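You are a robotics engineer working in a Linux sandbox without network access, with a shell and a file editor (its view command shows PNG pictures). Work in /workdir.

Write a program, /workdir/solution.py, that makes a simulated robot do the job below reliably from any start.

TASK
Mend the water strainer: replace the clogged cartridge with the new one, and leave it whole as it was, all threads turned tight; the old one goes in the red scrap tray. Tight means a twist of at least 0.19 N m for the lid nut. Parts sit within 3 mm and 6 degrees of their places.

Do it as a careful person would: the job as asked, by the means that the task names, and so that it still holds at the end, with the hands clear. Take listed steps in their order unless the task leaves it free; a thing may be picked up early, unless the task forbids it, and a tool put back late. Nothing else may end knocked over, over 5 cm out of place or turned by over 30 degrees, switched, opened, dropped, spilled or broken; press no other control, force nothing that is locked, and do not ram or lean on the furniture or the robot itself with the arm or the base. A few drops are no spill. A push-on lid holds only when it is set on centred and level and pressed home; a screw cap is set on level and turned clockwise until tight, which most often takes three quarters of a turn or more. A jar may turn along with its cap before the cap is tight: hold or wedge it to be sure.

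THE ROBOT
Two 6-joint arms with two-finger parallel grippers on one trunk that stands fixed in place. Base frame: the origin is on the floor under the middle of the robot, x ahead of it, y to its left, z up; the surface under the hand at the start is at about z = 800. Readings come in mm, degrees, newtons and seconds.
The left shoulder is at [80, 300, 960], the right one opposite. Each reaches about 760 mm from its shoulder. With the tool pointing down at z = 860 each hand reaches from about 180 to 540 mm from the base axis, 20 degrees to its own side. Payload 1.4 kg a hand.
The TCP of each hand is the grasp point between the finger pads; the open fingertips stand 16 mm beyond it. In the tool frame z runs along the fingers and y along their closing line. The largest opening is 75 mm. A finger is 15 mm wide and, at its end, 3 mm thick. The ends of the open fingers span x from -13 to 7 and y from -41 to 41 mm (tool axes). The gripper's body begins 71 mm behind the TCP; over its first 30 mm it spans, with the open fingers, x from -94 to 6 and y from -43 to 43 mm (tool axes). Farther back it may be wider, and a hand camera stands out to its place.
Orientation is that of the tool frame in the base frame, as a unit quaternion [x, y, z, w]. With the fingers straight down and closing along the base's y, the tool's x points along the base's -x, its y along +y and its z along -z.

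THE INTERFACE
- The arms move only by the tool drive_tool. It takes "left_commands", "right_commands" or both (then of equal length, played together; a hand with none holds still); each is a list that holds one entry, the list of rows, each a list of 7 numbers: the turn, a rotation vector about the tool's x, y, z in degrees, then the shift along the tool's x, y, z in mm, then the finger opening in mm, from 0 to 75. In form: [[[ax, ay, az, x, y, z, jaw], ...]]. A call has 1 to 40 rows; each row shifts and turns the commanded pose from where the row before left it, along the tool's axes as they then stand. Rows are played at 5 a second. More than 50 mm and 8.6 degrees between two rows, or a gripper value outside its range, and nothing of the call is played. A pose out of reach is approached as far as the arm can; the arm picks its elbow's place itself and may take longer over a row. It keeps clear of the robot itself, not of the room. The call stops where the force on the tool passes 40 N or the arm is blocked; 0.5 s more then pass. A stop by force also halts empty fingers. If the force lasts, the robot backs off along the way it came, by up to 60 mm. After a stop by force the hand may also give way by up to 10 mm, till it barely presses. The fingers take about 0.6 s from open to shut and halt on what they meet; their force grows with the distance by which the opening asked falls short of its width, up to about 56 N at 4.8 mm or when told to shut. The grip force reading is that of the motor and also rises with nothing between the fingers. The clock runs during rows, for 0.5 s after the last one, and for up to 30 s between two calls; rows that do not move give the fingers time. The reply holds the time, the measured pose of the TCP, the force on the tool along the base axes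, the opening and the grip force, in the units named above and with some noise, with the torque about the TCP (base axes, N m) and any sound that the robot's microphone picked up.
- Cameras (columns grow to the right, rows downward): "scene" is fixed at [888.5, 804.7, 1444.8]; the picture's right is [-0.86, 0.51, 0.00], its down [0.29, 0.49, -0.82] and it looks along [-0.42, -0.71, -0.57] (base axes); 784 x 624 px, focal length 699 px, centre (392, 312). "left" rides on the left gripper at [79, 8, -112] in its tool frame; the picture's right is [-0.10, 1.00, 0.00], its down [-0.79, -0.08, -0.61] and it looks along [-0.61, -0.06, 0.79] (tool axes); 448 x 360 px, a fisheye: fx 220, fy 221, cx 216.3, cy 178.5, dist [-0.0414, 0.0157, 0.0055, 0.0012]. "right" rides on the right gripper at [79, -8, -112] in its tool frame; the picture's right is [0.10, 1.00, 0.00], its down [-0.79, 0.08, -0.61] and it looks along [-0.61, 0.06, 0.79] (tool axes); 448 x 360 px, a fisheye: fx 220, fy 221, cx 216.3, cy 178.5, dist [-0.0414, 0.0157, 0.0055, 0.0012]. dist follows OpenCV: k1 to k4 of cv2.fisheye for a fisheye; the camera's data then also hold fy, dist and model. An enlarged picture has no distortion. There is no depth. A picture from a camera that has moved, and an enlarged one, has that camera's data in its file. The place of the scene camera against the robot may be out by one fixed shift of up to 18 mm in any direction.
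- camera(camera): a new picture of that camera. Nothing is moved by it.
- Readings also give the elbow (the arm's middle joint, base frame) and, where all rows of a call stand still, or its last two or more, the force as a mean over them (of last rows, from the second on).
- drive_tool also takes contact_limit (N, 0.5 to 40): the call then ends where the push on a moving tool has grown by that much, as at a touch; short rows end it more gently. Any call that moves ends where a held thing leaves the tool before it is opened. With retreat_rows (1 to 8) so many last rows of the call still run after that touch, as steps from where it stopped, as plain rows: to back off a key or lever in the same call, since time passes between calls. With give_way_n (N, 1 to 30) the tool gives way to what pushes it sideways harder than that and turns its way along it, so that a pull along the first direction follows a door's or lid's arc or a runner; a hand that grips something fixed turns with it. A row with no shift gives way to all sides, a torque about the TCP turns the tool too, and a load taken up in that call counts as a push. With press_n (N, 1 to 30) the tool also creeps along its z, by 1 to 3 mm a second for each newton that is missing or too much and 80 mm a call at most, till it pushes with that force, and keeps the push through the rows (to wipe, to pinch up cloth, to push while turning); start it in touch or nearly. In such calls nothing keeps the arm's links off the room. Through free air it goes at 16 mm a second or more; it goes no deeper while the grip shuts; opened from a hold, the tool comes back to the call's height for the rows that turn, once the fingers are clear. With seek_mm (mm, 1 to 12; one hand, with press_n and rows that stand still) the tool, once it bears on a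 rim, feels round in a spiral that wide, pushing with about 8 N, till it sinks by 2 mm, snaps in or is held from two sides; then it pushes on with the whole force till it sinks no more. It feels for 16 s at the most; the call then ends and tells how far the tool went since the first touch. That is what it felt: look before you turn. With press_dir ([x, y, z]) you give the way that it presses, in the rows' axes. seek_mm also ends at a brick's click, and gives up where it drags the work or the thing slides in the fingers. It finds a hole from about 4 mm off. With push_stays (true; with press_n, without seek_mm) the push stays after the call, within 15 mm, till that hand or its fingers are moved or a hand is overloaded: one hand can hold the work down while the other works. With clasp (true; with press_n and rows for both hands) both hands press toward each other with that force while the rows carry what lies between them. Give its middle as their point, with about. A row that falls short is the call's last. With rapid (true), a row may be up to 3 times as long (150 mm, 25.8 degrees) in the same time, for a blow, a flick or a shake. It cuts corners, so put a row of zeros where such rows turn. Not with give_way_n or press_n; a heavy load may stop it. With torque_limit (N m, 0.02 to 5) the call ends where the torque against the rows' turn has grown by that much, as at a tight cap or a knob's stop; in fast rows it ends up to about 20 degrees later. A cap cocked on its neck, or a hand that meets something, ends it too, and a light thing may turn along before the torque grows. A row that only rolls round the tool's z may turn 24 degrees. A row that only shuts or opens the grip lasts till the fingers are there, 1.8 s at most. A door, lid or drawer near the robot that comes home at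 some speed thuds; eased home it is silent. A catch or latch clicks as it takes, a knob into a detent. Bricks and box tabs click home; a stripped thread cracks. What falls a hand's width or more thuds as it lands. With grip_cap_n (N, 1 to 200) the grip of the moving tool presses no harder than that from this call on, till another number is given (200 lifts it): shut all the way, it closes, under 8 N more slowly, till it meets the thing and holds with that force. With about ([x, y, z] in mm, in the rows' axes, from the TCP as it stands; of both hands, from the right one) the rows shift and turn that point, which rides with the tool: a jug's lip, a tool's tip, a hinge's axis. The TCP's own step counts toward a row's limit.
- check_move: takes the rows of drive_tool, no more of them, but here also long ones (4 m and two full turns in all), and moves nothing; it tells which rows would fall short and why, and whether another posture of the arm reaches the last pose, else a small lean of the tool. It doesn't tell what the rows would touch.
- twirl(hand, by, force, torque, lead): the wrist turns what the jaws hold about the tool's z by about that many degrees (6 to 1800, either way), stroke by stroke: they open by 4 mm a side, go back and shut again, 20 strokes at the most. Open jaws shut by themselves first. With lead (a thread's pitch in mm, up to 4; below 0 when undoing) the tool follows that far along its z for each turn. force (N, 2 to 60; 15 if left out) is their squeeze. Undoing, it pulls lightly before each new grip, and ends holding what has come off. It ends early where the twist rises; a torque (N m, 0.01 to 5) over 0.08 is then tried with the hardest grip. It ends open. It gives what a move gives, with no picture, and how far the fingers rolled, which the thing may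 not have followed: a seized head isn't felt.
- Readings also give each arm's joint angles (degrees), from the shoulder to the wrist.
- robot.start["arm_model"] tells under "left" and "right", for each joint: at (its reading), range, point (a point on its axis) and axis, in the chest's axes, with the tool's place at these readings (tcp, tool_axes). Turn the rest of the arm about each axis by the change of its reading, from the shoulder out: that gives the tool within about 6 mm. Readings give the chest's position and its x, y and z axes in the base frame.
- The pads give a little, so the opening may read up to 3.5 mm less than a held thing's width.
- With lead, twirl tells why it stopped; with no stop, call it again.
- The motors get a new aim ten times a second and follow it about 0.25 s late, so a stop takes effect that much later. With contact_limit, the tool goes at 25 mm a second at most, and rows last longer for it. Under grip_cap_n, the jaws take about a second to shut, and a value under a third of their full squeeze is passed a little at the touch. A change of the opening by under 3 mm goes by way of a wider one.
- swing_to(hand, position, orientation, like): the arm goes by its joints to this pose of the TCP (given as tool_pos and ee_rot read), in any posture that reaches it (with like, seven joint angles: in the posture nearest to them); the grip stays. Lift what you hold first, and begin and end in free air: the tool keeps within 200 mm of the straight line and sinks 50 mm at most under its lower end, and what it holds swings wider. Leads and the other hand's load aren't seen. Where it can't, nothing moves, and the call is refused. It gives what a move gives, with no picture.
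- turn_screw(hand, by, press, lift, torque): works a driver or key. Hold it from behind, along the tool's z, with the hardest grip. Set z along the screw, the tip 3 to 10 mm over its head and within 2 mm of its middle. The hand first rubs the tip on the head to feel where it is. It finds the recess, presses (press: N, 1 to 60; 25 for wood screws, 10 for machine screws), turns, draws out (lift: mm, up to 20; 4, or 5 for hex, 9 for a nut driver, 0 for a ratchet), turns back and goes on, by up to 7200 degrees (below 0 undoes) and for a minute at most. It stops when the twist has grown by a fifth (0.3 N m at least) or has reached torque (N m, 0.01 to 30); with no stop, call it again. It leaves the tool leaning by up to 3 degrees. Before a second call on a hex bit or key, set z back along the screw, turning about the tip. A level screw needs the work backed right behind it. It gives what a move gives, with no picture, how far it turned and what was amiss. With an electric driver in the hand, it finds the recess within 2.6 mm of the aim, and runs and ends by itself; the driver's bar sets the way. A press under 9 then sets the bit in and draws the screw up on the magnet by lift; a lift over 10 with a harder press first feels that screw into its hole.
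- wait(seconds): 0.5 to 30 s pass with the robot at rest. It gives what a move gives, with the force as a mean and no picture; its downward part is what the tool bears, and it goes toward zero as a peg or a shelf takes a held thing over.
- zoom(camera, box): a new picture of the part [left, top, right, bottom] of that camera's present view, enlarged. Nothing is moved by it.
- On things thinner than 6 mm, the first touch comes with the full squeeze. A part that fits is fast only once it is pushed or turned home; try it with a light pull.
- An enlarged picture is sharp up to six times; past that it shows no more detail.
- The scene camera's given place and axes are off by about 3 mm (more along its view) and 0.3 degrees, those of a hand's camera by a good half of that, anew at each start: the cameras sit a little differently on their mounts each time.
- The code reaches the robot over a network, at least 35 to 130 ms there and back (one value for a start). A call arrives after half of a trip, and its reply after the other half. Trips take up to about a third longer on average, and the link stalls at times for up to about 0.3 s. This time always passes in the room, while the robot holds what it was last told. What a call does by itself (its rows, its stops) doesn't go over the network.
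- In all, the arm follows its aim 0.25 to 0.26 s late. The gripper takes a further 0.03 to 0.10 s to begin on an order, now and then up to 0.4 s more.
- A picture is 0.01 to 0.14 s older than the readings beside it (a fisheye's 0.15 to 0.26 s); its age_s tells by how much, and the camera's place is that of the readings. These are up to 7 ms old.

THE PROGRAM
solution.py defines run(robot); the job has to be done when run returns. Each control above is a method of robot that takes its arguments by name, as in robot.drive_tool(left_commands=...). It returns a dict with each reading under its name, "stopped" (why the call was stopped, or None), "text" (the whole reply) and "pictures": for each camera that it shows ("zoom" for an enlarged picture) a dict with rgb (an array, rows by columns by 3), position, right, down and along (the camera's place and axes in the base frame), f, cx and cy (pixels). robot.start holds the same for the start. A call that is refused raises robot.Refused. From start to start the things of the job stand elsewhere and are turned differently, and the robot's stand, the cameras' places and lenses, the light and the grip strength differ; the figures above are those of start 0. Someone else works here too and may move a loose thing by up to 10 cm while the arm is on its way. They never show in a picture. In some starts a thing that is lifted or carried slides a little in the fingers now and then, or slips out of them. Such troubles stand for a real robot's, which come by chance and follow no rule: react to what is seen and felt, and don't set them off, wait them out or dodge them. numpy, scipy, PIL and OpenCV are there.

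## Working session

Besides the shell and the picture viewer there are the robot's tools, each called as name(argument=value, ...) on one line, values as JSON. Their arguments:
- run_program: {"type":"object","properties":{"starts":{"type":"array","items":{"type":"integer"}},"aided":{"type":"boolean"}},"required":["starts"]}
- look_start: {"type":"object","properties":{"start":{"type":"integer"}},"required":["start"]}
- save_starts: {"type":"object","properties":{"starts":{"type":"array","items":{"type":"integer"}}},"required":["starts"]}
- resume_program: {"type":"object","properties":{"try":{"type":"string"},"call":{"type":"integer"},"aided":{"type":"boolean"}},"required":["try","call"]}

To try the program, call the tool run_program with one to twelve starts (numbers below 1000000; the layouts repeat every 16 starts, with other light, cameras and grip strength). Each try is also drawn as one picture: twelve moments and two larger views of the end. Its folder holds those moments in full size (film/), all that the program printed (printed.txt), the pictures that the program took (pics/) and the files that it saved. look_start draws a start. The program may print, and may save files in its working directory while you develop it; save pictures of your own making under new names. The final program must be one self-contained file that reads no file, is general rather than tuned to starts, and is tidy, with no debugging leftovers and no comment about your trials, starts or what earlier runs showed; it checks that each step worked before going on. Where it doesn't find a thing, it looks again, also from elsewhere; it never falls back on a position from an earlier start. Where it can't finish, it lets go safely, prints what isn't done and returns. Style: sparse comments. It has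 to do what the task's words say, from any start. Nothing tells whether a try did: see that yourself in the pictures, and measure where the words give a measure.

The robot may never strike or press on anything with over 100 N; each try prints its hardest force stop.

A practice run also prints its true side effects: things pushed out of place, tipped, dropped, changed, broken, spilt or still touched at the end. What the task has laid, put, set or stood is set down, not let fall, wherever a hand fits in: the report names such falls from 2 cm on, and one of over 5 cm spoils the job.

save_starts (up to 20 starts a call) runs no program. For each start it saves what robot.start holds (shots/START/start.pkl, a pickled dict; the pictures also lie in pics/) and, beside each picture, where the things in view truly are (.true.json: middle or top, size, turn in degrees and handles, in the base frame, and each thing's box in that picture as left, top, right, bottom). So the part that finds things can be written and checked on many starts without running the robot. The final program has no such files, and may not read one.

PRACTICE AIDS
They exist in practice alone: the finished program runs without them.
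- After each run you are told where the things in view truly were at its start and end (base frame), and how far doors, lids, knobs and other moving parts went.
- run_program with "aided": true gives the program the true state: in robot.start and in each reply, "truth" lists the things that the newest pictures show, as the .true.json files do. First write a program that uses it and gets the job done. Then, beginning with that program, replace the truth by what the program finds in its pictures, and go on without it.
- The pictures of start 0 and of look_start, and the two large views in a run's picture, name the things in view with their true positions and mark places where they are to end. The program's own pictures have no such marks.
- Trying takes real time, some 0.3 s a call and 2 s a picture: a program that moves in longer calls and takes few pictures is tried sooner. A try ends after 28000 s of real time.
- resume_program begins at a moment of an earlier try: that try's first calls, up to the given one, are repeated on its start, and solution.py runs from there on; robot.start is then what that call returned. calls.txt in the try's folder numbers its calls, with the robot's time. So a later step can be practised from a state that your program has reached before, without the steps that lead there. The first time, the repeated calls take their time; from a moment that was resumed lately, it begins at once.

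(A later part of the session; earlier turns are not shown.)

```bash
cd /workdir; sed -n 1,470p src/d_job.py
```

```text
# ---------------------------------------------------------------- the job

LEAN = 10      # at this lean the wrist stands right over the pinch point
SWING = 95     # half a stroke on a nut, in degrees
THREAD = 1440  # degrees from home to free
TIGHT = .19    # N m
LEVEL = 888    # fingers and loads cross the bench above this height
TRUNK = 185    # the robot's own stand ends short of this x
STRAINER = (72, 28, 66)
PARK = {'right': hand_pose([245, -330, 995], 0, LEAN), 'left': hand_pose([235, 300, 1000], 0, LEAN)}
GATE = hand_pose([235, 80, 990], -20, LEAN)    # the left hand's way round the leaflet
LOOKOUTS = {'right': [([260, -110, 985], 10), ([270, -270, 985], 0), ([280, 20, 975], 30), ([370, -150, 960], 15)],
            'left': [([235, 80, 985], -20), ([260, -10, 975], -30), ([340, 60, 960], -10)]}
TIP, QUARTER = 46, 72    # a fallen part is gripped at this lean and turned by this much
TURNING_SIDE = upright([360, -350])    # the right half of the bench has the room for that
HULL = ([[x, y, z] for x, z in [(30, -70), (70, -84), (96, -99), (110, -117)] for y in range(-30, 31, 20)] +
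        [[x, y, z] for x, z in [(-48, -40), (-70, -60), (-94, -71), (-94, -110), (-94, -170), (-94, -290), (6, -290)]
         for y in range(-44, 45, 22)])
RETRY_OFFSETS = [(.4, 0), (1, 0), (-.8, 0), (2, 0), (.4, 1.4), (.4, -1.4), (-2, 0)]    # ahead of the hand, across


class Part:
    """A loose thing: half length, half width and height, how high and wide it is gripped, its seat's x and z."""

    def __init__(self, name, shape, guesses, size, pinch=0, width=0, seat=(0, 0), fitted=False, sag=0, tilts=(0,)):
        self.name, self.guesses, self.standing = name, guesses, (shape, size, pinch)
        self.width, self.seat, self.fitted, self.sag, self.tilts = width, seat, fitted, sag, tilts
        self.T, self.upset = None, False
        self.lay(0)

    def lay(self, tilt):
        """Takes the part to rest at this tilt; its pose T stays a level one, at the ground under its waist."""
        shape, size, pinch = self.standing
        R = rot([tilt, 0, 0])
        waist = R @ UP * min(pinch, 25)
        box = corners(pose(-waist, R), size)
        drop = -box[:, 2].min()
        self.tilt, self.stance = tilt, pose(UP * drop - waist, R)
        self.shape, self.size = posed(shape, self.stance), (*np.abs(box[:, :2]).max(0), np.ptp(box[:, 2]))
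        self.pinch = max(9, drop) if tilt else pinch
        self.round = size[0] == size[1] and tilt % 180 == 0


class Nut(Part):
    def __init__(self, x):
        super().__init__('a nut', nut_shape, nut_guesses, (13, 13, 16), 11, 23.5, (x, LID_TOP), True,
                         tilts=(0, 90, 180))
        self.tight, self.turned = True, 0


class Job:
    def __init__(self, robot):
        self.right, self.left = self.arms = [Arm(robot, 'right'), Arm(robot, 'left')]
        self.arm, self.calibrated = None, set()
        self.strainer = Whereabouts(self.arms)
        self.bare = np.zeros(GRID.shape[:2], bool)
        self.nuts = [Nut(STUD_X), Nut(-STUD_X)]
        self.lid = Part('the lid', lid_shape, lid_guesses, (70, 26, 24), 18, 43.6, (0, BODY_TOP), True, .13)
        self.old = Part('the old cartridge', old_shape, cartridge_guesses(BROWN), (16, 16, 50), 45, 30.6,
                        (0, WELL_FLOOR), True, tilts=(0, 90))
        self.new = Part('the new cartridge', new_shape, cartridge_guesses(LIGHT), (16, 16, 50), 45, 30.4,
                        (0, WELL_FLOOR), tilts=(0, 90, 180))
        self.tray = Part('the tray', tray_shape, tray_guesses, (61, 60, 30))
        self.parts = [*self.nuts, self.lid, self.old, self.new, self.tray]
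        self.held = self.grip = None

    def steps(self):
        first, second = self.nuts
        return [('raise the hands', self.clear_start),
                ('find the parts', self.survey),
                ('take off the first nut', lambda: self.take_off_nut(first)),
                ('take off the second nut', lambda: self.take_off_nut(second)),
                ('take off the lid', self.take_off_lid),
                ('scrap the old cartridge', self.scrap_old),
                ('fit the new cartridge', self.fit_new),
                ('put the lid back', self.fit_lid),
                ('screw on the second nut', lambda: self.screw_on(second)),
                ('screw on the first nut', lambda: self.screw_on(first))]

    def on_strainer(self, x, z):
        return carry(self.strainer.T, [x, 0, z])

    def seat(self, part):
        return pose(self.on_strainer(*part.seat), self.strainer.T[:3, :3])

    def stations(self, part):
        """The lowest and the highest pose of the part on its way in and out of the strainer."""
        return [self.seat(part), raised(self.seat(part), 72 - part.seat[1])]

    @property
    def load(self):
        """The held part's pose."""
        return self.arm.frame @ self.grip

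    # ------------------------------------------------------------ getting about

    def clear_start(self):
        self.right.move(raised(self.right.T, max(0, 930 - self.right.pinch[2])), PARK['right'], step=30, still=0)
        left = self.left
        if left.pinch[2] < 970:
            heading, radius = left.heading(left.pinch), np.linalg.norm((left.pinch - left.shoulder)[:2])
            low, axis = raised(left.T, max(0, 915 - left.pinch[2])), left.shoulder * [1, 1, 0]
            last = -np.degrees(np.arcsin(min(1, (left.shoulder[1] - 100) / radius)))
            arc = [pose(axis + yawed(a - heading) @ (low[:3, 3] - axis), low[:3, :3])
                   for a in np.arange(heading, last, -4)]
            left.move(low, step=10)
            left.move(*arc, GATE, step=30, still=0)
        left.move(PARK['left'], step=30, still=0)

    def below_level(self, T):
        return LEVEL + (max(0, self.held.pinch - 12) if self.held else 0) - carry(T, PINCH)[2]

    def rise(self):
        lack = self.below_level(self.arm.T)
        if lack > 6:
            self.arm.move(self.arm.within_reach(raised(self.arm.T, lack + 3)), step=10, still=1)

    def travel(self, T, **options):
        """Goes up, across and down to the pose."""
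        self.rise()
        arm, lack = self.arm, self.below_level(T)
        above = arm.within_reach(raised(T, max(0, lack)))
        turn = arm.angle(T) - arm.angle(arm.T) + arm.heading(T[:3, 3]) - arm.heading(arm.pinch)
        if abs(turn) > 140 or tilt_of(inv(arm.T) @ T) > 45:
            ends = arm.pinch, carry(above, PINCH)
            arm.move(*[arm.within_reach(hand_pose(point, arm.heading(point), LEAN)) for point in ends], still=0)
        if lack > 6:
            arm.move(above, step=30, still=1, **options)
            arm.move(T, step=12)
        else:
            arm.move(above, step=30, **options)

    def stow(self):
        if self.arm:
            self.rise()
            self.arm.move(*[GATE] * (self.arm is self.left), PARK[self.arm.side], step=35, still=0)
            self.arm = None

    def use(self, arm):
        if arm is not self.arm:
            self.stow()
            self.arm = arm
            if arm is self.left:
                arm.move(GATE, step=35, still=0)
        if arm not in self.calibrated:
            self.seek_strainer(here=False)

    def apart(self, arm, points):
        """Whether the hand keeps clear of the other one, which is parked, at these points."""
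        other = PARK['left' if arm is self.right else 'right']
        return np.linalg.norm(np.asarray(points)[..., :2] - other[:2, 3], axis=-1) > 210

    def choose(self, part, poses, later=(), leans=(10, 15, 20, 25, 30, 35, 40)):
        """The arm and the least lean that reach the part in all these poses, and if possible in the later ones too."""
        def room(arm, lean, T):
            point = carry(T, [0, 0, part.pinch])
            yaw = arm.heading(point) if part.round else self.square_to(yaw_of(T), point, arm)
            return arm.room(arm.joints_for(hand_pose(point, yaw, lean))) if self.apart(arm, point) else -99
        for goals, enough in [([*poses, *later], 10), ([*poses, *later], 5), (poses, 10), (poses, 0)]:
            for lean in leans:
                rooms = {arm: min(room(arm, lean, T) for T in goals) for arm in self.arms}
                arm = max(rooms, key=lambda a: min(rooms[a], 15) + 3 * (a is self.arm and rooms[a] > enough))
                if rooms[arm] > enough:
                    log('choose', arm.side, lean, '%.1f' % rooms[arm], len(goals))  # DEV
                    return arm, lean
        raise Trouble('neither arm reaches the work')

    # ------------------------------------------------------------ looking

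    def look(self, points=None):
        view = self.arm.look(points)
        if self.held:
            for dz in (-2, 2):
                view.cover(corners(raised(self.load, dz), self.held.size, 1.5))
        return view

    def overviews(self, here=True, glance=True):
        """Whole pictures: from where the hand is, then from the lookouts."""
        for lookout in [None] * here + LOOKOUTS[self.arm.side]:
            if lookout:
                self.travel(hand_pose(*lookout, 20))
                if glance:
                    self.glance(24)
            view = self.look()
            if lookout and glance:
                self.bare |= bare_bench(view)
            shot('over', view)  # DEV
            yield view

    def strainer_shape(self):
        return strainer_shape(self.lid.fitted, [nut.seat[0] for nut in self.nuts if nut.tight],
                              [nut.seat[0] for nut in self.nuts if nut.fitted and not nut.tight])

    def seek_strainer(self, here=True):
        shape = self.strainer_shape()
        for overview in self.overviews(here, glance=False):
            for point in brass_patches(overview)[:3]:
                T = upright(point, self.strainer.x[2])
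                view = self.look(corners(T, (85, 85, 66)))
                fit = locate(view, shape, T, (40, 40, 25, 5, 5, 90), 44, range(-90, 90, 10), (-18, 0, 18), 4)
                fit = locate(view, shape, fit.T, (15, 15, 15, 4, 4, 5), 8, (-3, 0, 3))
                shot('seek', view, fit); log('seek %.2f' % fit.score, fit.T[:3, 3], '%.1f %.1f' % (yaw_of(fit.T), tilt_of(fit.T)), tr('body'))  # DEV
                if fit.score > .62:
                    fit.spread *= 6
                    self.strainer.update(self.arm, fit)
                    self.calibrated.add(self.arm)
                    return
        raise Trouble('the strainer is not to be seen')

    def glance(self, reach):
        """Brings the strainer's place up to date with a picture from the hand, and returns that if it shows it."""
        T = self.strainer.T
        view = self.look(corners(T, STRAINER, reach))
        spread = np.array([-1, 0, 1] if reach > 10 else [0])
        fit = locate(view, self.strainer_shape(), T, (15, 15, 15, 5, 5, 5), reach, 5 * spread, 10 * spread,
                     max(2.5, reach / 10))
        shot('s', view, fit); log('   sight %.2f' % fit.score, gap(T, fit.T), self.arm.mount, self.strainer.x)  # DEV
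        if fit.score > .62 and tilt_of(fit.T) < 6:
            self.strainer.update(self.arm, fit)
            return view

    def sight(self, reach=6):
        view = self.glance(reach) or self.glance(36)
        if not view:
            raise Trouble('the strainer is not where it was')
        return view

    def hover(self, target, **options):
        """Travels to a pose that is given against the strainer, and makes sure of it."""
        for _ in range(3):
            self.travel(target(), **options)
            self.sight(20)
            if np.linalg.norm(gap(self.arm.T, self.arm.within_reach(target()))[:3]) < 12:
                return
        raise Trouble('the hand does not get over the strainer')

    def seated(self, part, view=None, play=4):
        """Whether a picture shows the part at its seat, or at most `play` above it."""
        T = self.seat(part)
        view = view or self.look(corners(T, part.size, 20))
        if part in (self.old, self.new):
            colour = view.colour(carry(T, [[x, y, z] for x in (-8, 0, 8) for y in (-8, 0, 8) for z in (42, 49)]))
            shot('seated', view); log('   seated', part.name, colour * 10)  # DEV
            return colour[BROWN] > .3 if part is self.old else colour[BRASS] < .25
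        if part is self.lid:
            fit = locate(view, part.shape, T, [.7] * 6, 1, step=1)
        else:
            fit = locate(view, part.shape, raised(T, 2), (.7, .7, 4, 1, 1, 1), 1, lifts=(-2, 0, 2), step=1)
        shot('seated', view, fit); log('   seated', part.name, '%.2f' % fit.score, gap(T, fit.T), '%.0f' % getattr(part, 'turned', 0))  # DEV
        return fit.score > (.52 if part is self.lid else .42) and -5 < fit.T[2, 3] - T[2, 3] < play

    def examine(self, part, T, reach, tilts):
        """Fits the part, at the best of these tilts, to an enlarged picture of the place T."""
        perched = T[2, 3] > TABLE + 14 or tilt_of(T) > 8
        if not perched:
            T = raised(upright(T[:3, 3], yaw_of(T)), 2 * (part is self.new))
        view = self.look(corners(T, part.size, reach + 8 * (len(tilts) > 1)))
        slant = 8 if perched and part is self.lid else 1.5
        fits, kept = [], part.tilt
        for tilt in tilts:
            part.lay(tilt)
            turns = range(-48, 48, 6) if reach > 15 else (-5, 0, 5)
            if tilt and len(tilts) > 1:
                turns = range(-180, 180, 15)
            fit = locate(view, part.shape, T, (reach, reach, 4 + 3 * perched, slant, slant, .1 if part.round else 30), reach,
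                         (0,) if part.round else turns, (-8, 0, 8) if part.round else (0,), min(4, part.size[0] / 8))
            axis = carry(fit.T @ part.stance, [[0, 0, z] for z in range(10, 51, 4)])
            if part is self.new and view.colour(axis)[BROWN] > .33 or self.taken(part, fit.T):
                fit.score = 0
            fit.tilt = tilt
            fits.append(fit)
        part.lay(kept)
        fit = max(fits, key=lambda fit: fit.score + .02 * (fit.tilt == kept))
        shot('ex', view, fit); log('   examine', part.name, fit.tilt, ' '.join('%.2f' % f.score for f in fits), gap(T, fit.T), fit.T[:3, 3], '%.0f' % yaw_of(fit.T), *[tr(part.name[-3:], 'nuts' * (part in self.nuts))] * (len(fits) > 1))  # DEV
        return fit

    def guesses(self, part, overview):
        """The likeliest places of the part in a whole picture: on the bench, and after a fall on the strainer."""
        yield from part.guesses(overview, part.T, 0)[:8 if part.upset else 4]
        if part.upset and part not in (self.old, self.new):
            for T in part.guesses(overview, part.T, LID_TOP if self.lid.fitted else BODY_TOP):
                if distance_from(self.strainer.T, STRAINER[:2], T[:2, 3]) < part.size[1]:
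                    yield T

    def taken(self, part, T):
        """Whether another nut is known to be at this place."""
        others = [self.seat(nut) if nut.fitted else nut.T for nut in self.nuts if nut is not part]
        return part is not self.lid and any(S is not None and np.linalg.norm(gap(T, S)[:2]) < 20 for S in others)

    def spot(self, part, overview):
        fits = []
        for T in self.guesses(part, overview):
            if not self.taken(part, T):
                fits.append(self.examine(part, T, 16, part.tilts if part.upset else (0,)))
                if fits[-1].score > .62:
                    break
        best = max(fits, key=lambda fit: fit.score, default=None)
        if best and best.score > .52:
            part.T = best.T
            part.lay(best.tilt)
            return True
        return False

    def find(self, part):
        """Looks where the part was, then all round; tells whether it still lay as it had."""
        if part.T is not None:
            fit = self.examine(part, part.T, 14, part.tilts if part.upset else (0,))
            if fit.score > .5:
                same = fit.tilt == part.tilt and (not fit.tilt or part.round or abs(gap(part.T, fit.T)[5]) < 30)
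                part.T = fit.T
                part.lay(fit.tilt)
                return same
        for arm in [self.arm] + [a for a in self.arms if a is not self.arm and not self.held]:
            self.use(arm)
            if any(self.spot(part, overview) for overview in self.overviews()):
                log('FOUND', part.name, part.tilt, part.T[:3, 3], '%.0f' % yaw_of(part.T), tr(part.name[-3:], 'nuts'))  # DEV
                return False
        part.upset = True
        raise Trouble(part.name + ' is not to be seen')

    def holds(self, part):
        return abs(self.arm.width - part.width) < 4

    def check_hold(self):
        """Measures how the part lies in the fingers."""
        arm, part = self.arm, self.held
        if not self.holds(part):
            raise Trouble(part.name + ' is not in the fingers')
        if part.tilt:
            return
        view = arm.look(corners(self.load, part.size, 10))
        fits = []
        for tilt, reach in [(0, 6), (0, 10), (-12, 8), (12, 8)]:
            T = arm.frame @ pose(PINCH, rot([0, tilt, 0])) @ pose(-PINCH) @ self.grip
            sigma = reach / 2 * np.array([1, 1, 1, 1, 1, .03 if part.round else 1])
            fits.append(locate(view, part.shape, T, sigma, reach, lifts=reach * np.array([-.7, 0, .7]), step=1.5))
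            if fits[-1].score > .62:
                break
        fit = max(fits, key=lambda fit: fit.score - .08 * (fit is not fits[0]))
        shot('held', view, fit); log('   held', part.name, '%.2f' % fit.score, gap(self.load, fit.T), 'tilt %.1f' % tilt_of(fit.T), arm.width, len(fits))  # DEV
        if fit.score > .5:
            self.grip = inv(arm.frame) @ fit.T

    # ------------------------------------------------------------ picking up

    def things(self, part):
        """The pose and size of all that the job has on the bench, but for this part."""
        return [(self.strainer.T, (100, 26, 66))] + [(p.T, p.size) for p in self.parts if p is not part and p.T is not None]

    def clearance(self, part, points):
        """How far points on the bench lie from the other things; tall ones count as wider."""
        return np.min([distance_from(T, size, points) - .3 * max(0, size[2] - 16) for T, size in self.things(part)], 0)

    def square_to(self, yaw, point, arm):
        """The hand heading at the point that closes the fingers along a thing with this heading."""
        return arm.heading(point) + wrap(yaw + 90 - arm.heading(point), 180)

    def lid_twist(self, arm):
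        """The hand's heading against the lid's when the lid is gripped on the strainer."""
        return self.square_to(self.strainer.x[2], self.on_strainer(0, 0), arm) - self.strainer.x[2]

    def facing(self, part, lean):
        """The hand heading for picking the part off the bench."""
        arm, point = self.arm, carry(part.T, [0, 0, part.pinch])
        heading, skyline = arm.heading(point), self.skyline(part)

        def reaches(yaw):
            return arm.room(arm.joints_for(hand_pose(point, yaw, lean))) > 10

        if part is self.lid and reaches(yaw_of(part.T) + self.lid_twist(arm)):
            return yaw_of(part.T) + self.lid_twist(arm)
        if not part.round:
            return self.square_to(yaw_of(part.T), point, arm)

        def worth(yaw):
            fingers = point[:2] + np.outer((-1, 1), yawed(yaw)[:2, 1]) * (part.width / 2 + 18)
            walled = at_cells(skyline, carry(hand_pose(point, yaw, lean), HULL)[:, :2]).max() > TABLE + 100
            return min(self.clearance(part, fingers).min(), 12) - .02 * abs(yaw - heading) + 30 * reaches(yaw) - 8 * walled
        return max(heading + np.arange(-90, 91, 15), key=worth)

    def settle_on(self, target, look, tolerance=1.6):
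        """Brings the open fingers to the target, by looking and correcting."""
        arm = self.arm

        def error():
            return carry(target(), PINCH) - arm.pinch

        for k in range(9):
            look()
            log('   settle', error())  # DEV
            if np.abs(error()).max() > 14:
                break
            grace = min(.3 * k, 1.5)
            level = abs(error()[2]) < 2.6 + grace
            if level and np.linalg.norm(error()[:2]) < tolerance + grace:
                return
            if k == 5 or k == 2 and not level:
                arm.move(arm.within_reach(raised(target(), 16), 4), step=8, still=1)
                arm.move(arm.within_reach(target(), 4), step=8)
                continue
            if not level:
                arm.dip(-error()[2])
            if np.linalg.norm(error()[:2]) > tolerance:
                arm.nudge(arm.pinch, error()[:2])
        raise Trouble('the fingers do not get round the part')

    def take_up(self, part, T):
        """Notes that the part, whose pose is T, now rides with the hand."""
        if part.round:
            T = pose(T[:3, 3], yawed(yaw_of(self.arm.T) + 180))
        self.held, self.grip, self.arm.sag = part, inv(self.arm.frame) @ T, part.sag
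        part.T, part.fitted, part.upset = None, False, part.tilt != 0

    def shut_on(self, part):
        self.arm.rest(0, 2)
        log('grasp', part.name, self.arm.width, self.arm.force)  # DEV
        if not self.holds(part):
            raise Trouble('the fingers missed ' + part.name)

    def skyline(self, part):
        """The height that the hand has to keep over each cell of the bench; things far from the work count as tall."""
        x, y = GRID[..., 0], GRID[..., 1]
        tops = np.select([self.bare, x < 470], [0, 22], 60)
        tops[:near_edge(self.bare) + 6] = 0
        tops[x < TRUNK] = 130
        tops[(y > self.tray.T[1, 3] + 60) | (x > 450) & (y < self.strainer.x[1] - 330)] = 400
        for T, size in self.things(part):
            tops = np.maximum(tops, size[2] * (distance_from(T, size) == 0))
        return TABLE + 10 + cv2.dilate(np.float32(tops), np.ones((9, 9)))

    def can_lean(self, T, skyline):
        """Whether the arm reaches this pose with the whole hand clear of the things on the bench."""
        hull = carry(T, HULL)
        return ((hull[:, 2] > at_cells(skyline, hull[:, :2])).all() and
                all(self.arm.room(self.arm.joints_for(raised(T, dz))) > 13 for dz in (0, 75)))

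    def tipping(self, part, T, skyline):
        """The hand heading from which a fallen part at T can be gripped for a quarter turn, or None."""
        point = carry(T, [0, 0, part.pinch])
        yaws = self.arm.heading(point) + np.array([0, 25, -25, 50, -50]) if part.round else [yaw_of(T) + 90]
        return next((yaw for yaw in yaws if self.can_lean(hand_pose(point, yaw, TIP), skyline)), None)

    def pick(self, part, later):
        """Picks the part up as it lies, if possible with an arm that also reaches its later poses."""
        def target(height):
            if part.round:
                return hand_pose(carry(part.T, [0, 0, height]), yaw, lean)
            return part.T @ hand_pose([0, 0, height], twist, lean)

        def look():
            fit = self.examine(part, part.T, 10, [part.tilt])
            if fit.score < .45:
                raise Trouble(part.name + ' is not where it was')
            part.T = fit.T

        if part.T is None:
            self.find(part)
        for _ in range(6):
            fallen = part.tilt and part is not self.old
            arm, lean = self.choose(part, [part.T, raised(part.T, 30)], [TURNING_SIDE] if fallen else later)
            self.use(arm)
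            yaw = None
            if fallen and part.T[2, 3] < TABLE + 14:
                yaw = self.tipping(part, part.T, self.skyline(part))
            yaw, lean = (self.facing(part, lean), lean) if yaw is None else (yaw, TIP)
            twist = yaw - yaw_of(part.T)
            log('pick', part.name, part.tilt, lean, '%.0f' % wrap(yaw - arm.heading(part.T[:3, 3])))  # DEV
            self.travel(target(max(LEVEL - part.T[2, 3], part.size[2] + 30)), jaw=part.width + 26)
```

```bash
cd /workdir; sed -n 471,931p src/d_job.py
```

```text
            if self.find(part):
                arm.move(arm.within_reach(target(part.size[2] + 20), 2), step=12)
                if self.find(part):
                    break
        else:
            raise Trouble(part.name + ' is not where it was')
        arm.move(target(part.pinch + 1), step=8)
        self.settle_on(lambda: target(part.pinch), look)
        self.shut_on(part)
        T = part.T if tilt_of(part.T) > 5 else pose(part.T[:3, 3], yawed(yaw_of(part.T)))
        if lean == TIP:
            T = pose(T[:3, 3], yawed(yaw - 90 if part.round else yaw_of(T))) @ part.stance
            part.lay(max(5, part.tilt - QUARTER))
            T = T @ inv(part.stance)
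        self.take_up(part, T)
        self.rise()

    def fetch(self, part, later):
        """Picks the part up; one that has fallen over is first stood up again, a quarter turn at a time."""
        for _ in range(8):
            if not self.held:
                self.pick(part, later)
            if not part.tilt or part is self.old:
                return
            self.park()
            self.find(part)
        raise Trouble(part.name + ' cannot be stood up')

    def lift_out(self, part, jaw, later=()):
        """Draws the lid or the old cartridge straight up out of its seat."""
        def target(height):
            point = self.on_strainer(0, part.seat[1] + part.pinch + height)
            yaw = arm.heading(point) if part.round else self.square_to(self.strainer.x[2], point, arm)
            return hand_pose(point, yaw, lean)

        arm, lean = self.choose(part, self.stations(part), later)
        self.use(arm)
        self.hover(lambda: target(32), jaw=jaw)
        arm.move(target(1), step=8)
        self.settle_on(lambda: target(0), self.sight)
        self.shut_on(part)
        self.take_up(part, self.seat(part))
        for height in (9, 25, 47) if part.round else (38,):
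            arm.move(target(height), step=6)
            log('pull', arm.pinch - self.on_strainer(0, 0), arm.force, tr('clog', 'body'))  # DEV
        self.sight()
        self.check_hold()

    # ------------------------------------------------------------ putting down

    def carrying(self, point, yaw):
        """The hand pose that stands the held part upright at this point."""
        return pose(point, yawed(yaw)) @ inv(pose(self.arm.mount) @ self.grip)

    def release(self):
        part, self.held, self.arm.sag = self.held, None, 0
        self.arm.rest(rows=2)
        self.arm.rest(part.width + 18, 2)

    def set_down(self, point, yaw):
        arm, part = self.arm, self.held
        self.check_hold()
        arm.move(self.carrying(point, yaw), step=8)
        if self.load[2, 3] > point[2] + 2.5:
            arm.dip(self.load[2, 3] - point[2] + 1, 3)
        log('set', self.load[:3, 3], point, arm.force)  # DEV
        if self.load[2, 3] > point[2] + 7:
            raise Trouble('something is in the way of ' + part.name)
        part.T = upright(self.load[:3, 3], yaw)
        self.release()
        self.rise()
        arm.rest(rows=2)

    def free_spot(self, part, arm, bare):
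        """The pose on bare bench, within the arm's reach, that leaves most room round the part; None if too little."""
        bench = bare & (np.arange(len(bare)) >= near_edge(bare))[:, None]
        clear = np.minimum(cv2.distanceTransform(bench.astype(np.uint8), cv2.DIST_L2, 5) * CELL, self.clearance(part, GRID))
        radius = np.linalg.norm(GRID - arm.shoulder[:2], axis=-1)
        allowed = (np.abs(radius - 350) < 120) & (GRID[..., 1] < self.tray.T[1, 3] - 25) & self.apart(arm, GRID)
        beyond = GRID + (GRID - arm.shoulder[:2]) * 100 / radius[..., None]
        allowed &= (np.abs(GRID[..., 0] - 335) < 120) & (at_cells(self.skyline(part), beyond) < TABLE + 100)
        if part.tilt:
            return self.turning_spot(part, clear * allowed)
        way = np.linalg.norm(GRID - self.seat(part)[:2, 3], axis=-1)
        bearing = np.degrees(np.arctan2(*(GRID - arm.shoulder[:2]).T[::-1])).T
        best = []
        for turn in (0,) if part.round else range(-80, 81, 20):
            yaw = self.strainer.x[2] + turn
            along = (part.size[0] - part.size[1]) / CELL * yawed(yaw)[:2, 0]
            room = np.min([np.roll(clear, np.int32(along * k), (0, 1)) for k in np.linspace(-1, 1, 5)], 0)
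            handy = part.round or np.abs(wrap(yaw + self.lid_twist(arm) - bearing)) < 85
            worth = np.where(allowed & handy, np.minimum(room, part.size[1] + 30) - .04 * way - .03 * abs(turn), -99)
            cell = np.unravel_index(worth.argmax(), worth.shape)
            best.append((worth[cell], room[cell], upright(GRID[cell], yaw)))
        worth, room, T = max(best, key=lambda b: b[0])
        log('spot', part.name, T[:2, 3], '%.0f %.0f' % (yaw_of(T), room)); barepic(self, bare, T, part)  # DEV
        return T if worth > -99 and room > part.size[1] + 6 else None

    def turning_spot(self, part, clear):
        """A pose at which the hand can lay a fallen part down, and if possible grip it for its next quarter turn."""
        points, clear, skyline = GRID[::5, ::5].reshape(-1, 2), clear[::5, ::5].ravel(), self.skyline(part)
        worth = np.minimum(clear, 55) - .04 * np.linalg.norm(points - self.on_strainer(0, 0)[:2], axis=1)
        points = [points[k] for k in np.argsort(-worth) if clear[k] > part.size[1] + 12]
        for ahead in (part.tilt > 20, False):
            for turn in sorted(range(-180, 180, 10), key=abs):
                for point in points[::1 + len(points) // 80]:
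                    T = upright(point, self.arm.heading(point) - 90 + turn)
                    if (self.can_lean(self.carrying(T[:3, 3], yaw_of(T)), skyline) and
                            not (ahead and self.tipping(part, T, skyline) is None)):
                        log('spot', part.name, part.tilt, T[:2, 3], turn, ahead)  # DEV
                        return T

    def park(self):
        """Sets the held part down on a bare piece of bench."""
        arm, part = self.arm, self.held
        bare, T = self.bare.copy(), None
        for _ in range(4):
            spot = self.free_spot(part, arm, bare)
            if spot is None or T is not None and np.linalg.norm(gap(T, spot)[:2]) < 6:
                break
            T = upright(spot[:3, 3], arm.heading(spot[:3, 3])) if part.round else spot
            self.travel(self.carrying(T[:3, 3] + UP * (LEVEL - TABLE - 10), yaw_of(T)))
            view = self.look()
            shot('spot', view)  # DEV
            bare &= ~in_the_way(view, distance_from(T, part.size) < 25)
        if T is None:
            list(self.overviews(here=False))
            raise Trouble('there is no room on the bench for ' + part.name)
        try:
            self.set_down(T[:3, 3], yaw_of(T))
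        except Trouble:
            self.bare &= distance_from(T, part.size) > 0
            raise

    def line_up(self, yaw, mouth, offset):
        """Brings the held part over its seat, just above the height `mouth`; tells whether it got there."""
        arm, part = self.arm, self.held
        for k in range(12):
            self.sight()
            foot = self.load[:3, 3]
            above, arc = foot[2] - TABLE - mouth, arm.levers(foot)[:3, 1]
            error = (self.seat(part)[:2, 3] + yawed(yaw_of(arm.T) + 180)[:2, :2] @ offset - foot[:2] +
                     arc[:2] / arc[2] * (above + 1))
            if not part.round:
                error = np.r_[error, wrap(yaw() - yaw_of(self.load))]
            log('   servo', '%.1f' % above, error)  # DEV
            if np.linalg.norm(error) > 18:
                break
            if not 1.5 < above < 13:
                arm.dip(above - 7)
            elif np.linalg.norm(error) > .6 + .1 * k:
                arm.nudge(foot, error)
            else:
                return True
        return False

    def insert(self, yaw, mouth, seat):
        """Lowers the held part into the strainer, from the height `mouth` to the height `seat`."""
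        arm, part = self.arm, self.held
        x, touch = part.seat[0], 0

        def goal(z):
            return self.carrying(self.on_strainer(x, z), yaw())

        def height():
            return self.load[2, 3] - TABLE

        self.hover(lambda: goal(max(mouth + 20, 78)))
        for ahead, across in RETRY_OFFSETS:
            self.check_hold()
            arm.move(goal(mouth + 8), step=8)
            if self.line_up(yaw, mouth, (ahead - .85 * touch, across)):
                arm.dip(height() - max(seat, mouth - 9), 3)
                self.sight()
                log('dipped', '%.1f' % (height() - mouth), self.load[:3, 3] - self.on_strainer(x, 0), arm.force, tr(part.name[-3:], 'nuts'))  # DEV
                if height() > mouth - 4:
                    # The height of the touch shows how far the pictures are out along the line of sight.
                    touch = np.clip(height() - mouth, -3, 2)
                else:
                    if height() > seat + 2:
                        arm.move(goal(seat - 3), step=5)
                        self.sight()
                    log('lowered', '%.1f' % (height() - seat), self.load[:3, 3] - self.on_strainer(x, 0), arm.force)  # DEV
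                    if height() > seat + 2:
                        arm.dip(height() - seat + 4, 2)
                        self.sight()
                        log('pressed', '%.1f' % (height() - seat), self.load[:3, 3] - self.on_strainer(x, 0), arm.force)  # DEV
                    if height() < seat + 3:
                        part.fitted = True
                        self.release()
                        return self.rise()
            arm.move(goal(mouth + 20), step=6)
            self.sight()
        raise Trouble(part.name + ' does not go in')

    def missing(self, part):
        """Notes that the part is not at its seat after all."""
        part.fitted, part.upset, part.T = False, True, upright(self.seat(part)[:3, 3], self.strainer.x[2])
        return Trouble(part.name + ' is not in its place')

    # ------------------------------------------------------------ the nuts

    def on_nut(self, nut, angle, z=None):
        point = self.on_strainer(nut.seat[0], z or LID_TOP + 11.5 + np.clip(nut.turned, 0, THREAD) / 360)
        return hand_pose(point, self.arm.heading(point) + angle, LEAN)

    def hand_angle(self):
        return self.arm.angle(self.arm.T)

    def roll(self, nut, to, per=8, **options):
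        """Turns the hand about the stud to this angle from the arm's heading."""
        start = self.hand_angle()
        angles = np.linspace(start, to, int(abs(to - start) / per) + 2)[1:]
        self.arm.swivel([self.on_nut(nut, angle) for angle in angles], **options)

    def straddle(self, nut, start):
        """Puts the open fingers round a nut, after trying the stroke out above it."""
        self.use(self.choose(nut, self.stations(nut), leans=[LEAN])[0])
        arm, seen = self.arm, False
        self.hover(lambda: self.on_nut(nut, 0, 84), jaw=44)
        for angle in (-start, 0, start):
            self.roll(nut, angle, 16, rapid=True, still=4)
            seen |= self.seated(nut, self.sight(), 9)
        nut.tight = False
        if not seen:
            raise self.missing(nut)
        arm.move(arm.within_reach(self.on_nut(nut, start), 4), jaw=41, step=8)
        self.settle_on(lambda: self.on_nut(nut, start), self.sight)
        self.shut_on(nut)

    def regrip(self, nut, start):
        self.arm.rest(41)
        self.strainer.loosen(.3)
        self.roll(nut, start, 16, rapid=True, still=4)
        self.settle_on(lambda: self.on_nut(nut, start), self.sight, 2.2)
        self.shut_on(nut)

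    def stroke(self, nut, to, **options):
        start = self.hand_angle()
        try:
            self.roll(nut, to, learn=False, still=1, **options)
        finally:
            nut.turned += self.hand_angle() - start
        log('stroke %.0f' % nut.turned, self.arm.width, self.seat(nut)[:3, 3] - self.arm.pinch, self.arm.force, self.arm.torque * 100, nut_truth(self, nut))  # DEV
        if not self.holds(nut):
            raise Trouble('the fingers slipped off a nut')

    def unscrew(self, nut):
        self.straddle(nut, -SWING)
        arm = self.arm
        for _ in range(14):
            if nut.turned + 2 * SWING < THREAD + 40:
                self.stroke(nut, SWING)
            else:
                before, grip = arm.pinch[2], inv(arm.frame) @ raised(self.seat(nut), 3.6)
                self.stroke(nut, SWING, draw=20)
                log('drawn', arm.pinch[2] - before, arm.force)  # DEV
                if arm.pinch[2] < before + 14:
                    arm.dip(arm.pinch[2] - before - 26, 2)
                log('lift', arm.pinch[2] - before, arm.force)  # DEV
                if arm.pinch[2] > before + 7:
                    return self.take_up(nut, arm.frame @ grip)
            self.regrip(nut, -SWING)
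        raise Trouble('a nut does not come off')

    def screw_on(self, nut):
        if not nut.fitted:
            self.fetch(nut, self.stations(nut))
            nut.turned = THREAD
            self.insert(lambda: self.arm.heading(self.seat(nut)[:3, 3]), STUD_TOP, LID_TOP + 4)
        self.straddle(nut, SWING)
        idle = [.06]
        while nut.turned > 45:
            if self.hand_angle() < 0:
                self.regrip(nut, SWING)
            to = max(-SWING, self.hand_angle() - nut.turned + 35)
            try:
                self.stroke(nut, to, press=4 * (nut.turned > THREAD - 500), torque_limit=.3)
            except Trouble:
                nut.turned = 0
                raise
            idle.append(self.arm.torque[2])
        self.tighten(nut, np.median(idle))

    def tighten(self, nut, idle):
        """Turns on in small steps till the twist is well over what the task asks."""
        arm, angle, firm = self.arm, self.hand_angle(), 0
        for _ in range(150):
            twist = arm.torque[2] - idle
            firm = firm + 1 if twist > TIGHT + .05 else 0
            if firm > 5 or firm > 1 and twist > TIGHT + .14:
                break
            if angle < -SWING:
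                self.regrip(nut, SWING)
                angle = self.hand_angle()
            angle -= np.clip((TIGHT + .16 - twist) / .03, 2.5, 12)
            self.stroke(nut, angle)
        else:
            raise Trouble('a nut does not come tight')
        arm.rest(44, 2)
        nut.turned = 0
        self.rise()
        for angle in (self.hand_angle(), 0, 45):
            self.roll(nut, angle, 16, rapid=True, still=3)
            if self.seated(nut, self.sight(), 2.5):
                nut.tight = True
                return
        raise Trouble('a nut is not down on the lid')

    # ------------------------------------------------------------ the other steps

    def survey(self):
        self.use(self.right)
        self.hover(lambda: hand_pose(self.on_strainer(0, 130), self.arm.heading(self.on_strainer(0, 0)), LEAN))
        self.bare |= bare_bench(self.look())
        for k, overview in enumerate(self.overviews(here=False)):
            unseen = [part for part in (self.tray, self.new) if part.T is None and not self.spot(part, overview)]
            if k >= 2 and not unseen:
                break
        for part in unseen:
            self.use(self.left)
            self.find(part)
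        log('survey', self.tray.T[:3, 3], self.new.T[:3, 3], self.strainer.x, tr('tray', 'new c', 'body'))  # DEV
        # Room is kept for the lid before the nuts are put down.
        self.lid.T = self.free_spot(self.lid, self.choose(self.lid, self.stations(self.lid))[0], self.bare)

    def take_off_nut(self, nut):
        if nut.fitted:
            self.unscrew(nut)
        if self.held:
            self.park()
        self.find(nut)

    def take_off_lid(self):
        if self.lid.fitted:
            self.lift_out(self.lid, 66)
        if self.held:
            self.park()
        self.find(self.lid)

    def over_tray(self, height):
        return self.tray.T[:3, 3] * [1, 1, 0] + [0, -12, TABLE + height]

    def scrapped(self):
        """Whether the old cartridge is seen in the tray."""
        view = self.look()
        layers, shown = view.plan(18)
        area = (layers[BROWN][shown & (distance_from(self.tray.T, (45, 45)) == 0)] > .25).sum() * CELL ** 2
        shot('tray', view); log('scrapped', area, tr('clog', 'tray'))  # DEV
        return area > 500

    def scrap_old(self):
        later = [pose(self.over_tray(z)) for z in (3, 55)]
        if self.old.fitted:
            self.lift_out(self.old, 54, later)
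        elif not self.held:
            self.use(self.choose(self.old, later)[0])
            self.travel(hand_pose(self.over_tray(110), self.arm.heading(self.over_tray(0)) / 2, LEAN))
            self.find(self.tray)
            if self.scrapped():
                return
            self.fetch(self.old, later)
        for _ in range(4):
            yaw = self.arm.heading(self.over_tray(0)) / 2 + yaw_of(self.load) - yaw_of(self.arm.T) - 180
            self.travel(self.carrying(self.over_tray(76), yaw))
            if self.find(self.tray):
                self.set_down(self.over_tray(3), yaw)
                if self.scrapped():
                    return
                break
        raise Trouble('the old cartridge is not in the tray')

    def fit_new(self):
        if not self.new.fitted:
            self.fetch(self.new, self.stations(self.new))
            self.insert(lambda: self.arm.heading(self.on_strainer(0, 0)), BODY_TOP, WELL_FLOOR)
        if not self.seated(self.new, self.sight()):
            raise self.missing(self.new)
        log(tr('new c', 'body'))  # DEV

    def fit_lid(self):
        if not self.lid.fitted:
            self.fetch(self.lid, self.stations(self.lid))
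            middle = self.on_strainer(0, 0)
            roll = self.arm.angle(self.carrying(middle, self.strainer.x[2]))
            self.insert(lambda: self.strainer.x[2] + 180 * (abs(roll) > 110), STUD_TOP, BODY_TOP)
        if not self.seated(self.lid, self.sight()):
            raise Trouble('the lid is not down on the strainer')
        log(tr('r lid', 'body'))  # DEV

    # ------------------------------------------------------------ trouble

    def come_free(self):
        """Takes stock of the fingers after a trouble and lifts the hand; returns a part that has slipped out."""
        lost = self.held if self.held and not self.holds(self.held) else None
        if lost:
            lost.T, lost.upset = upright(self.load[:3, 3], yaw_of(self.load)), True
            lost.lay(0)
            self.held, self.arm.sag = None, 0
            log('LOST', lost.name, self.load[:3, 3], tr(lost.name[-3:], 'nuts'))  # DEV
        if self.arm:
            if not self.held:
                self.arm.rest(max(self.arm.width, 44), 2)
            self.rise()
        for arm in self.arms:
            if not arm.in_step:
                arm.resync()
        return lost

    def recover(self, afresh):
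        """Gets ready for another try; `afresh` also gives up the present grip."""
        lost = self.come_free()
        if lost and np.linalg.norm(gap(lost.T, self.seat(lost))[:2]) < 20 and self.seated(lost, play=6):
            lost.T, lost.fitted = None, True
        if self.arm:
            self.seek_strainer()
        if afresh and self.held:
            self.park()

    def attempt(self, step, tries=7):
        """Does a step, trying again after trouble; returns the last trouble if it cannot be done."""
        for k in range(tries):
            try:
                if k:
                    self.recover(k in (3, 5))
                return step()
            except Exception as error:
                log('TROUBLE', repr(error), tb())  # DEV
                trouble = error
        return trouble

    def leave(self):
        """Puts down what is still held and takes the hand away."""
        for k in range(4):
            try:
                self.come_free()
                if self.held and k < 2:
                    self.park()
                elif self.held:
                    self.arm.dip(self.load[2, 3] - TABLE, 1)
                    self.release()
                return self.stow()
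            except Exception as error:
                print('While clearing away:', error)


def run(robot):
    robot = Spy(robot)  # DEV
    job = Job(robot)
    steps = job.steps()
    steps = dev_steps(job, steps)  # DEV
    for k, (name, step) in enumerate(steps):
        log('=====', name)  # DEV
        trouble = job.attempt(step)
        if trouble:
            print('Stopped: %s. Not done: %s.' % (trouble, ', '.join(name for name, _ in steps[k:])))
            break
    else:
        print('The strainer is mended.')
    job.leave()
    log('end', tr('nuts', 'r lid', 'body', 'cartridge'))  # DEV
```

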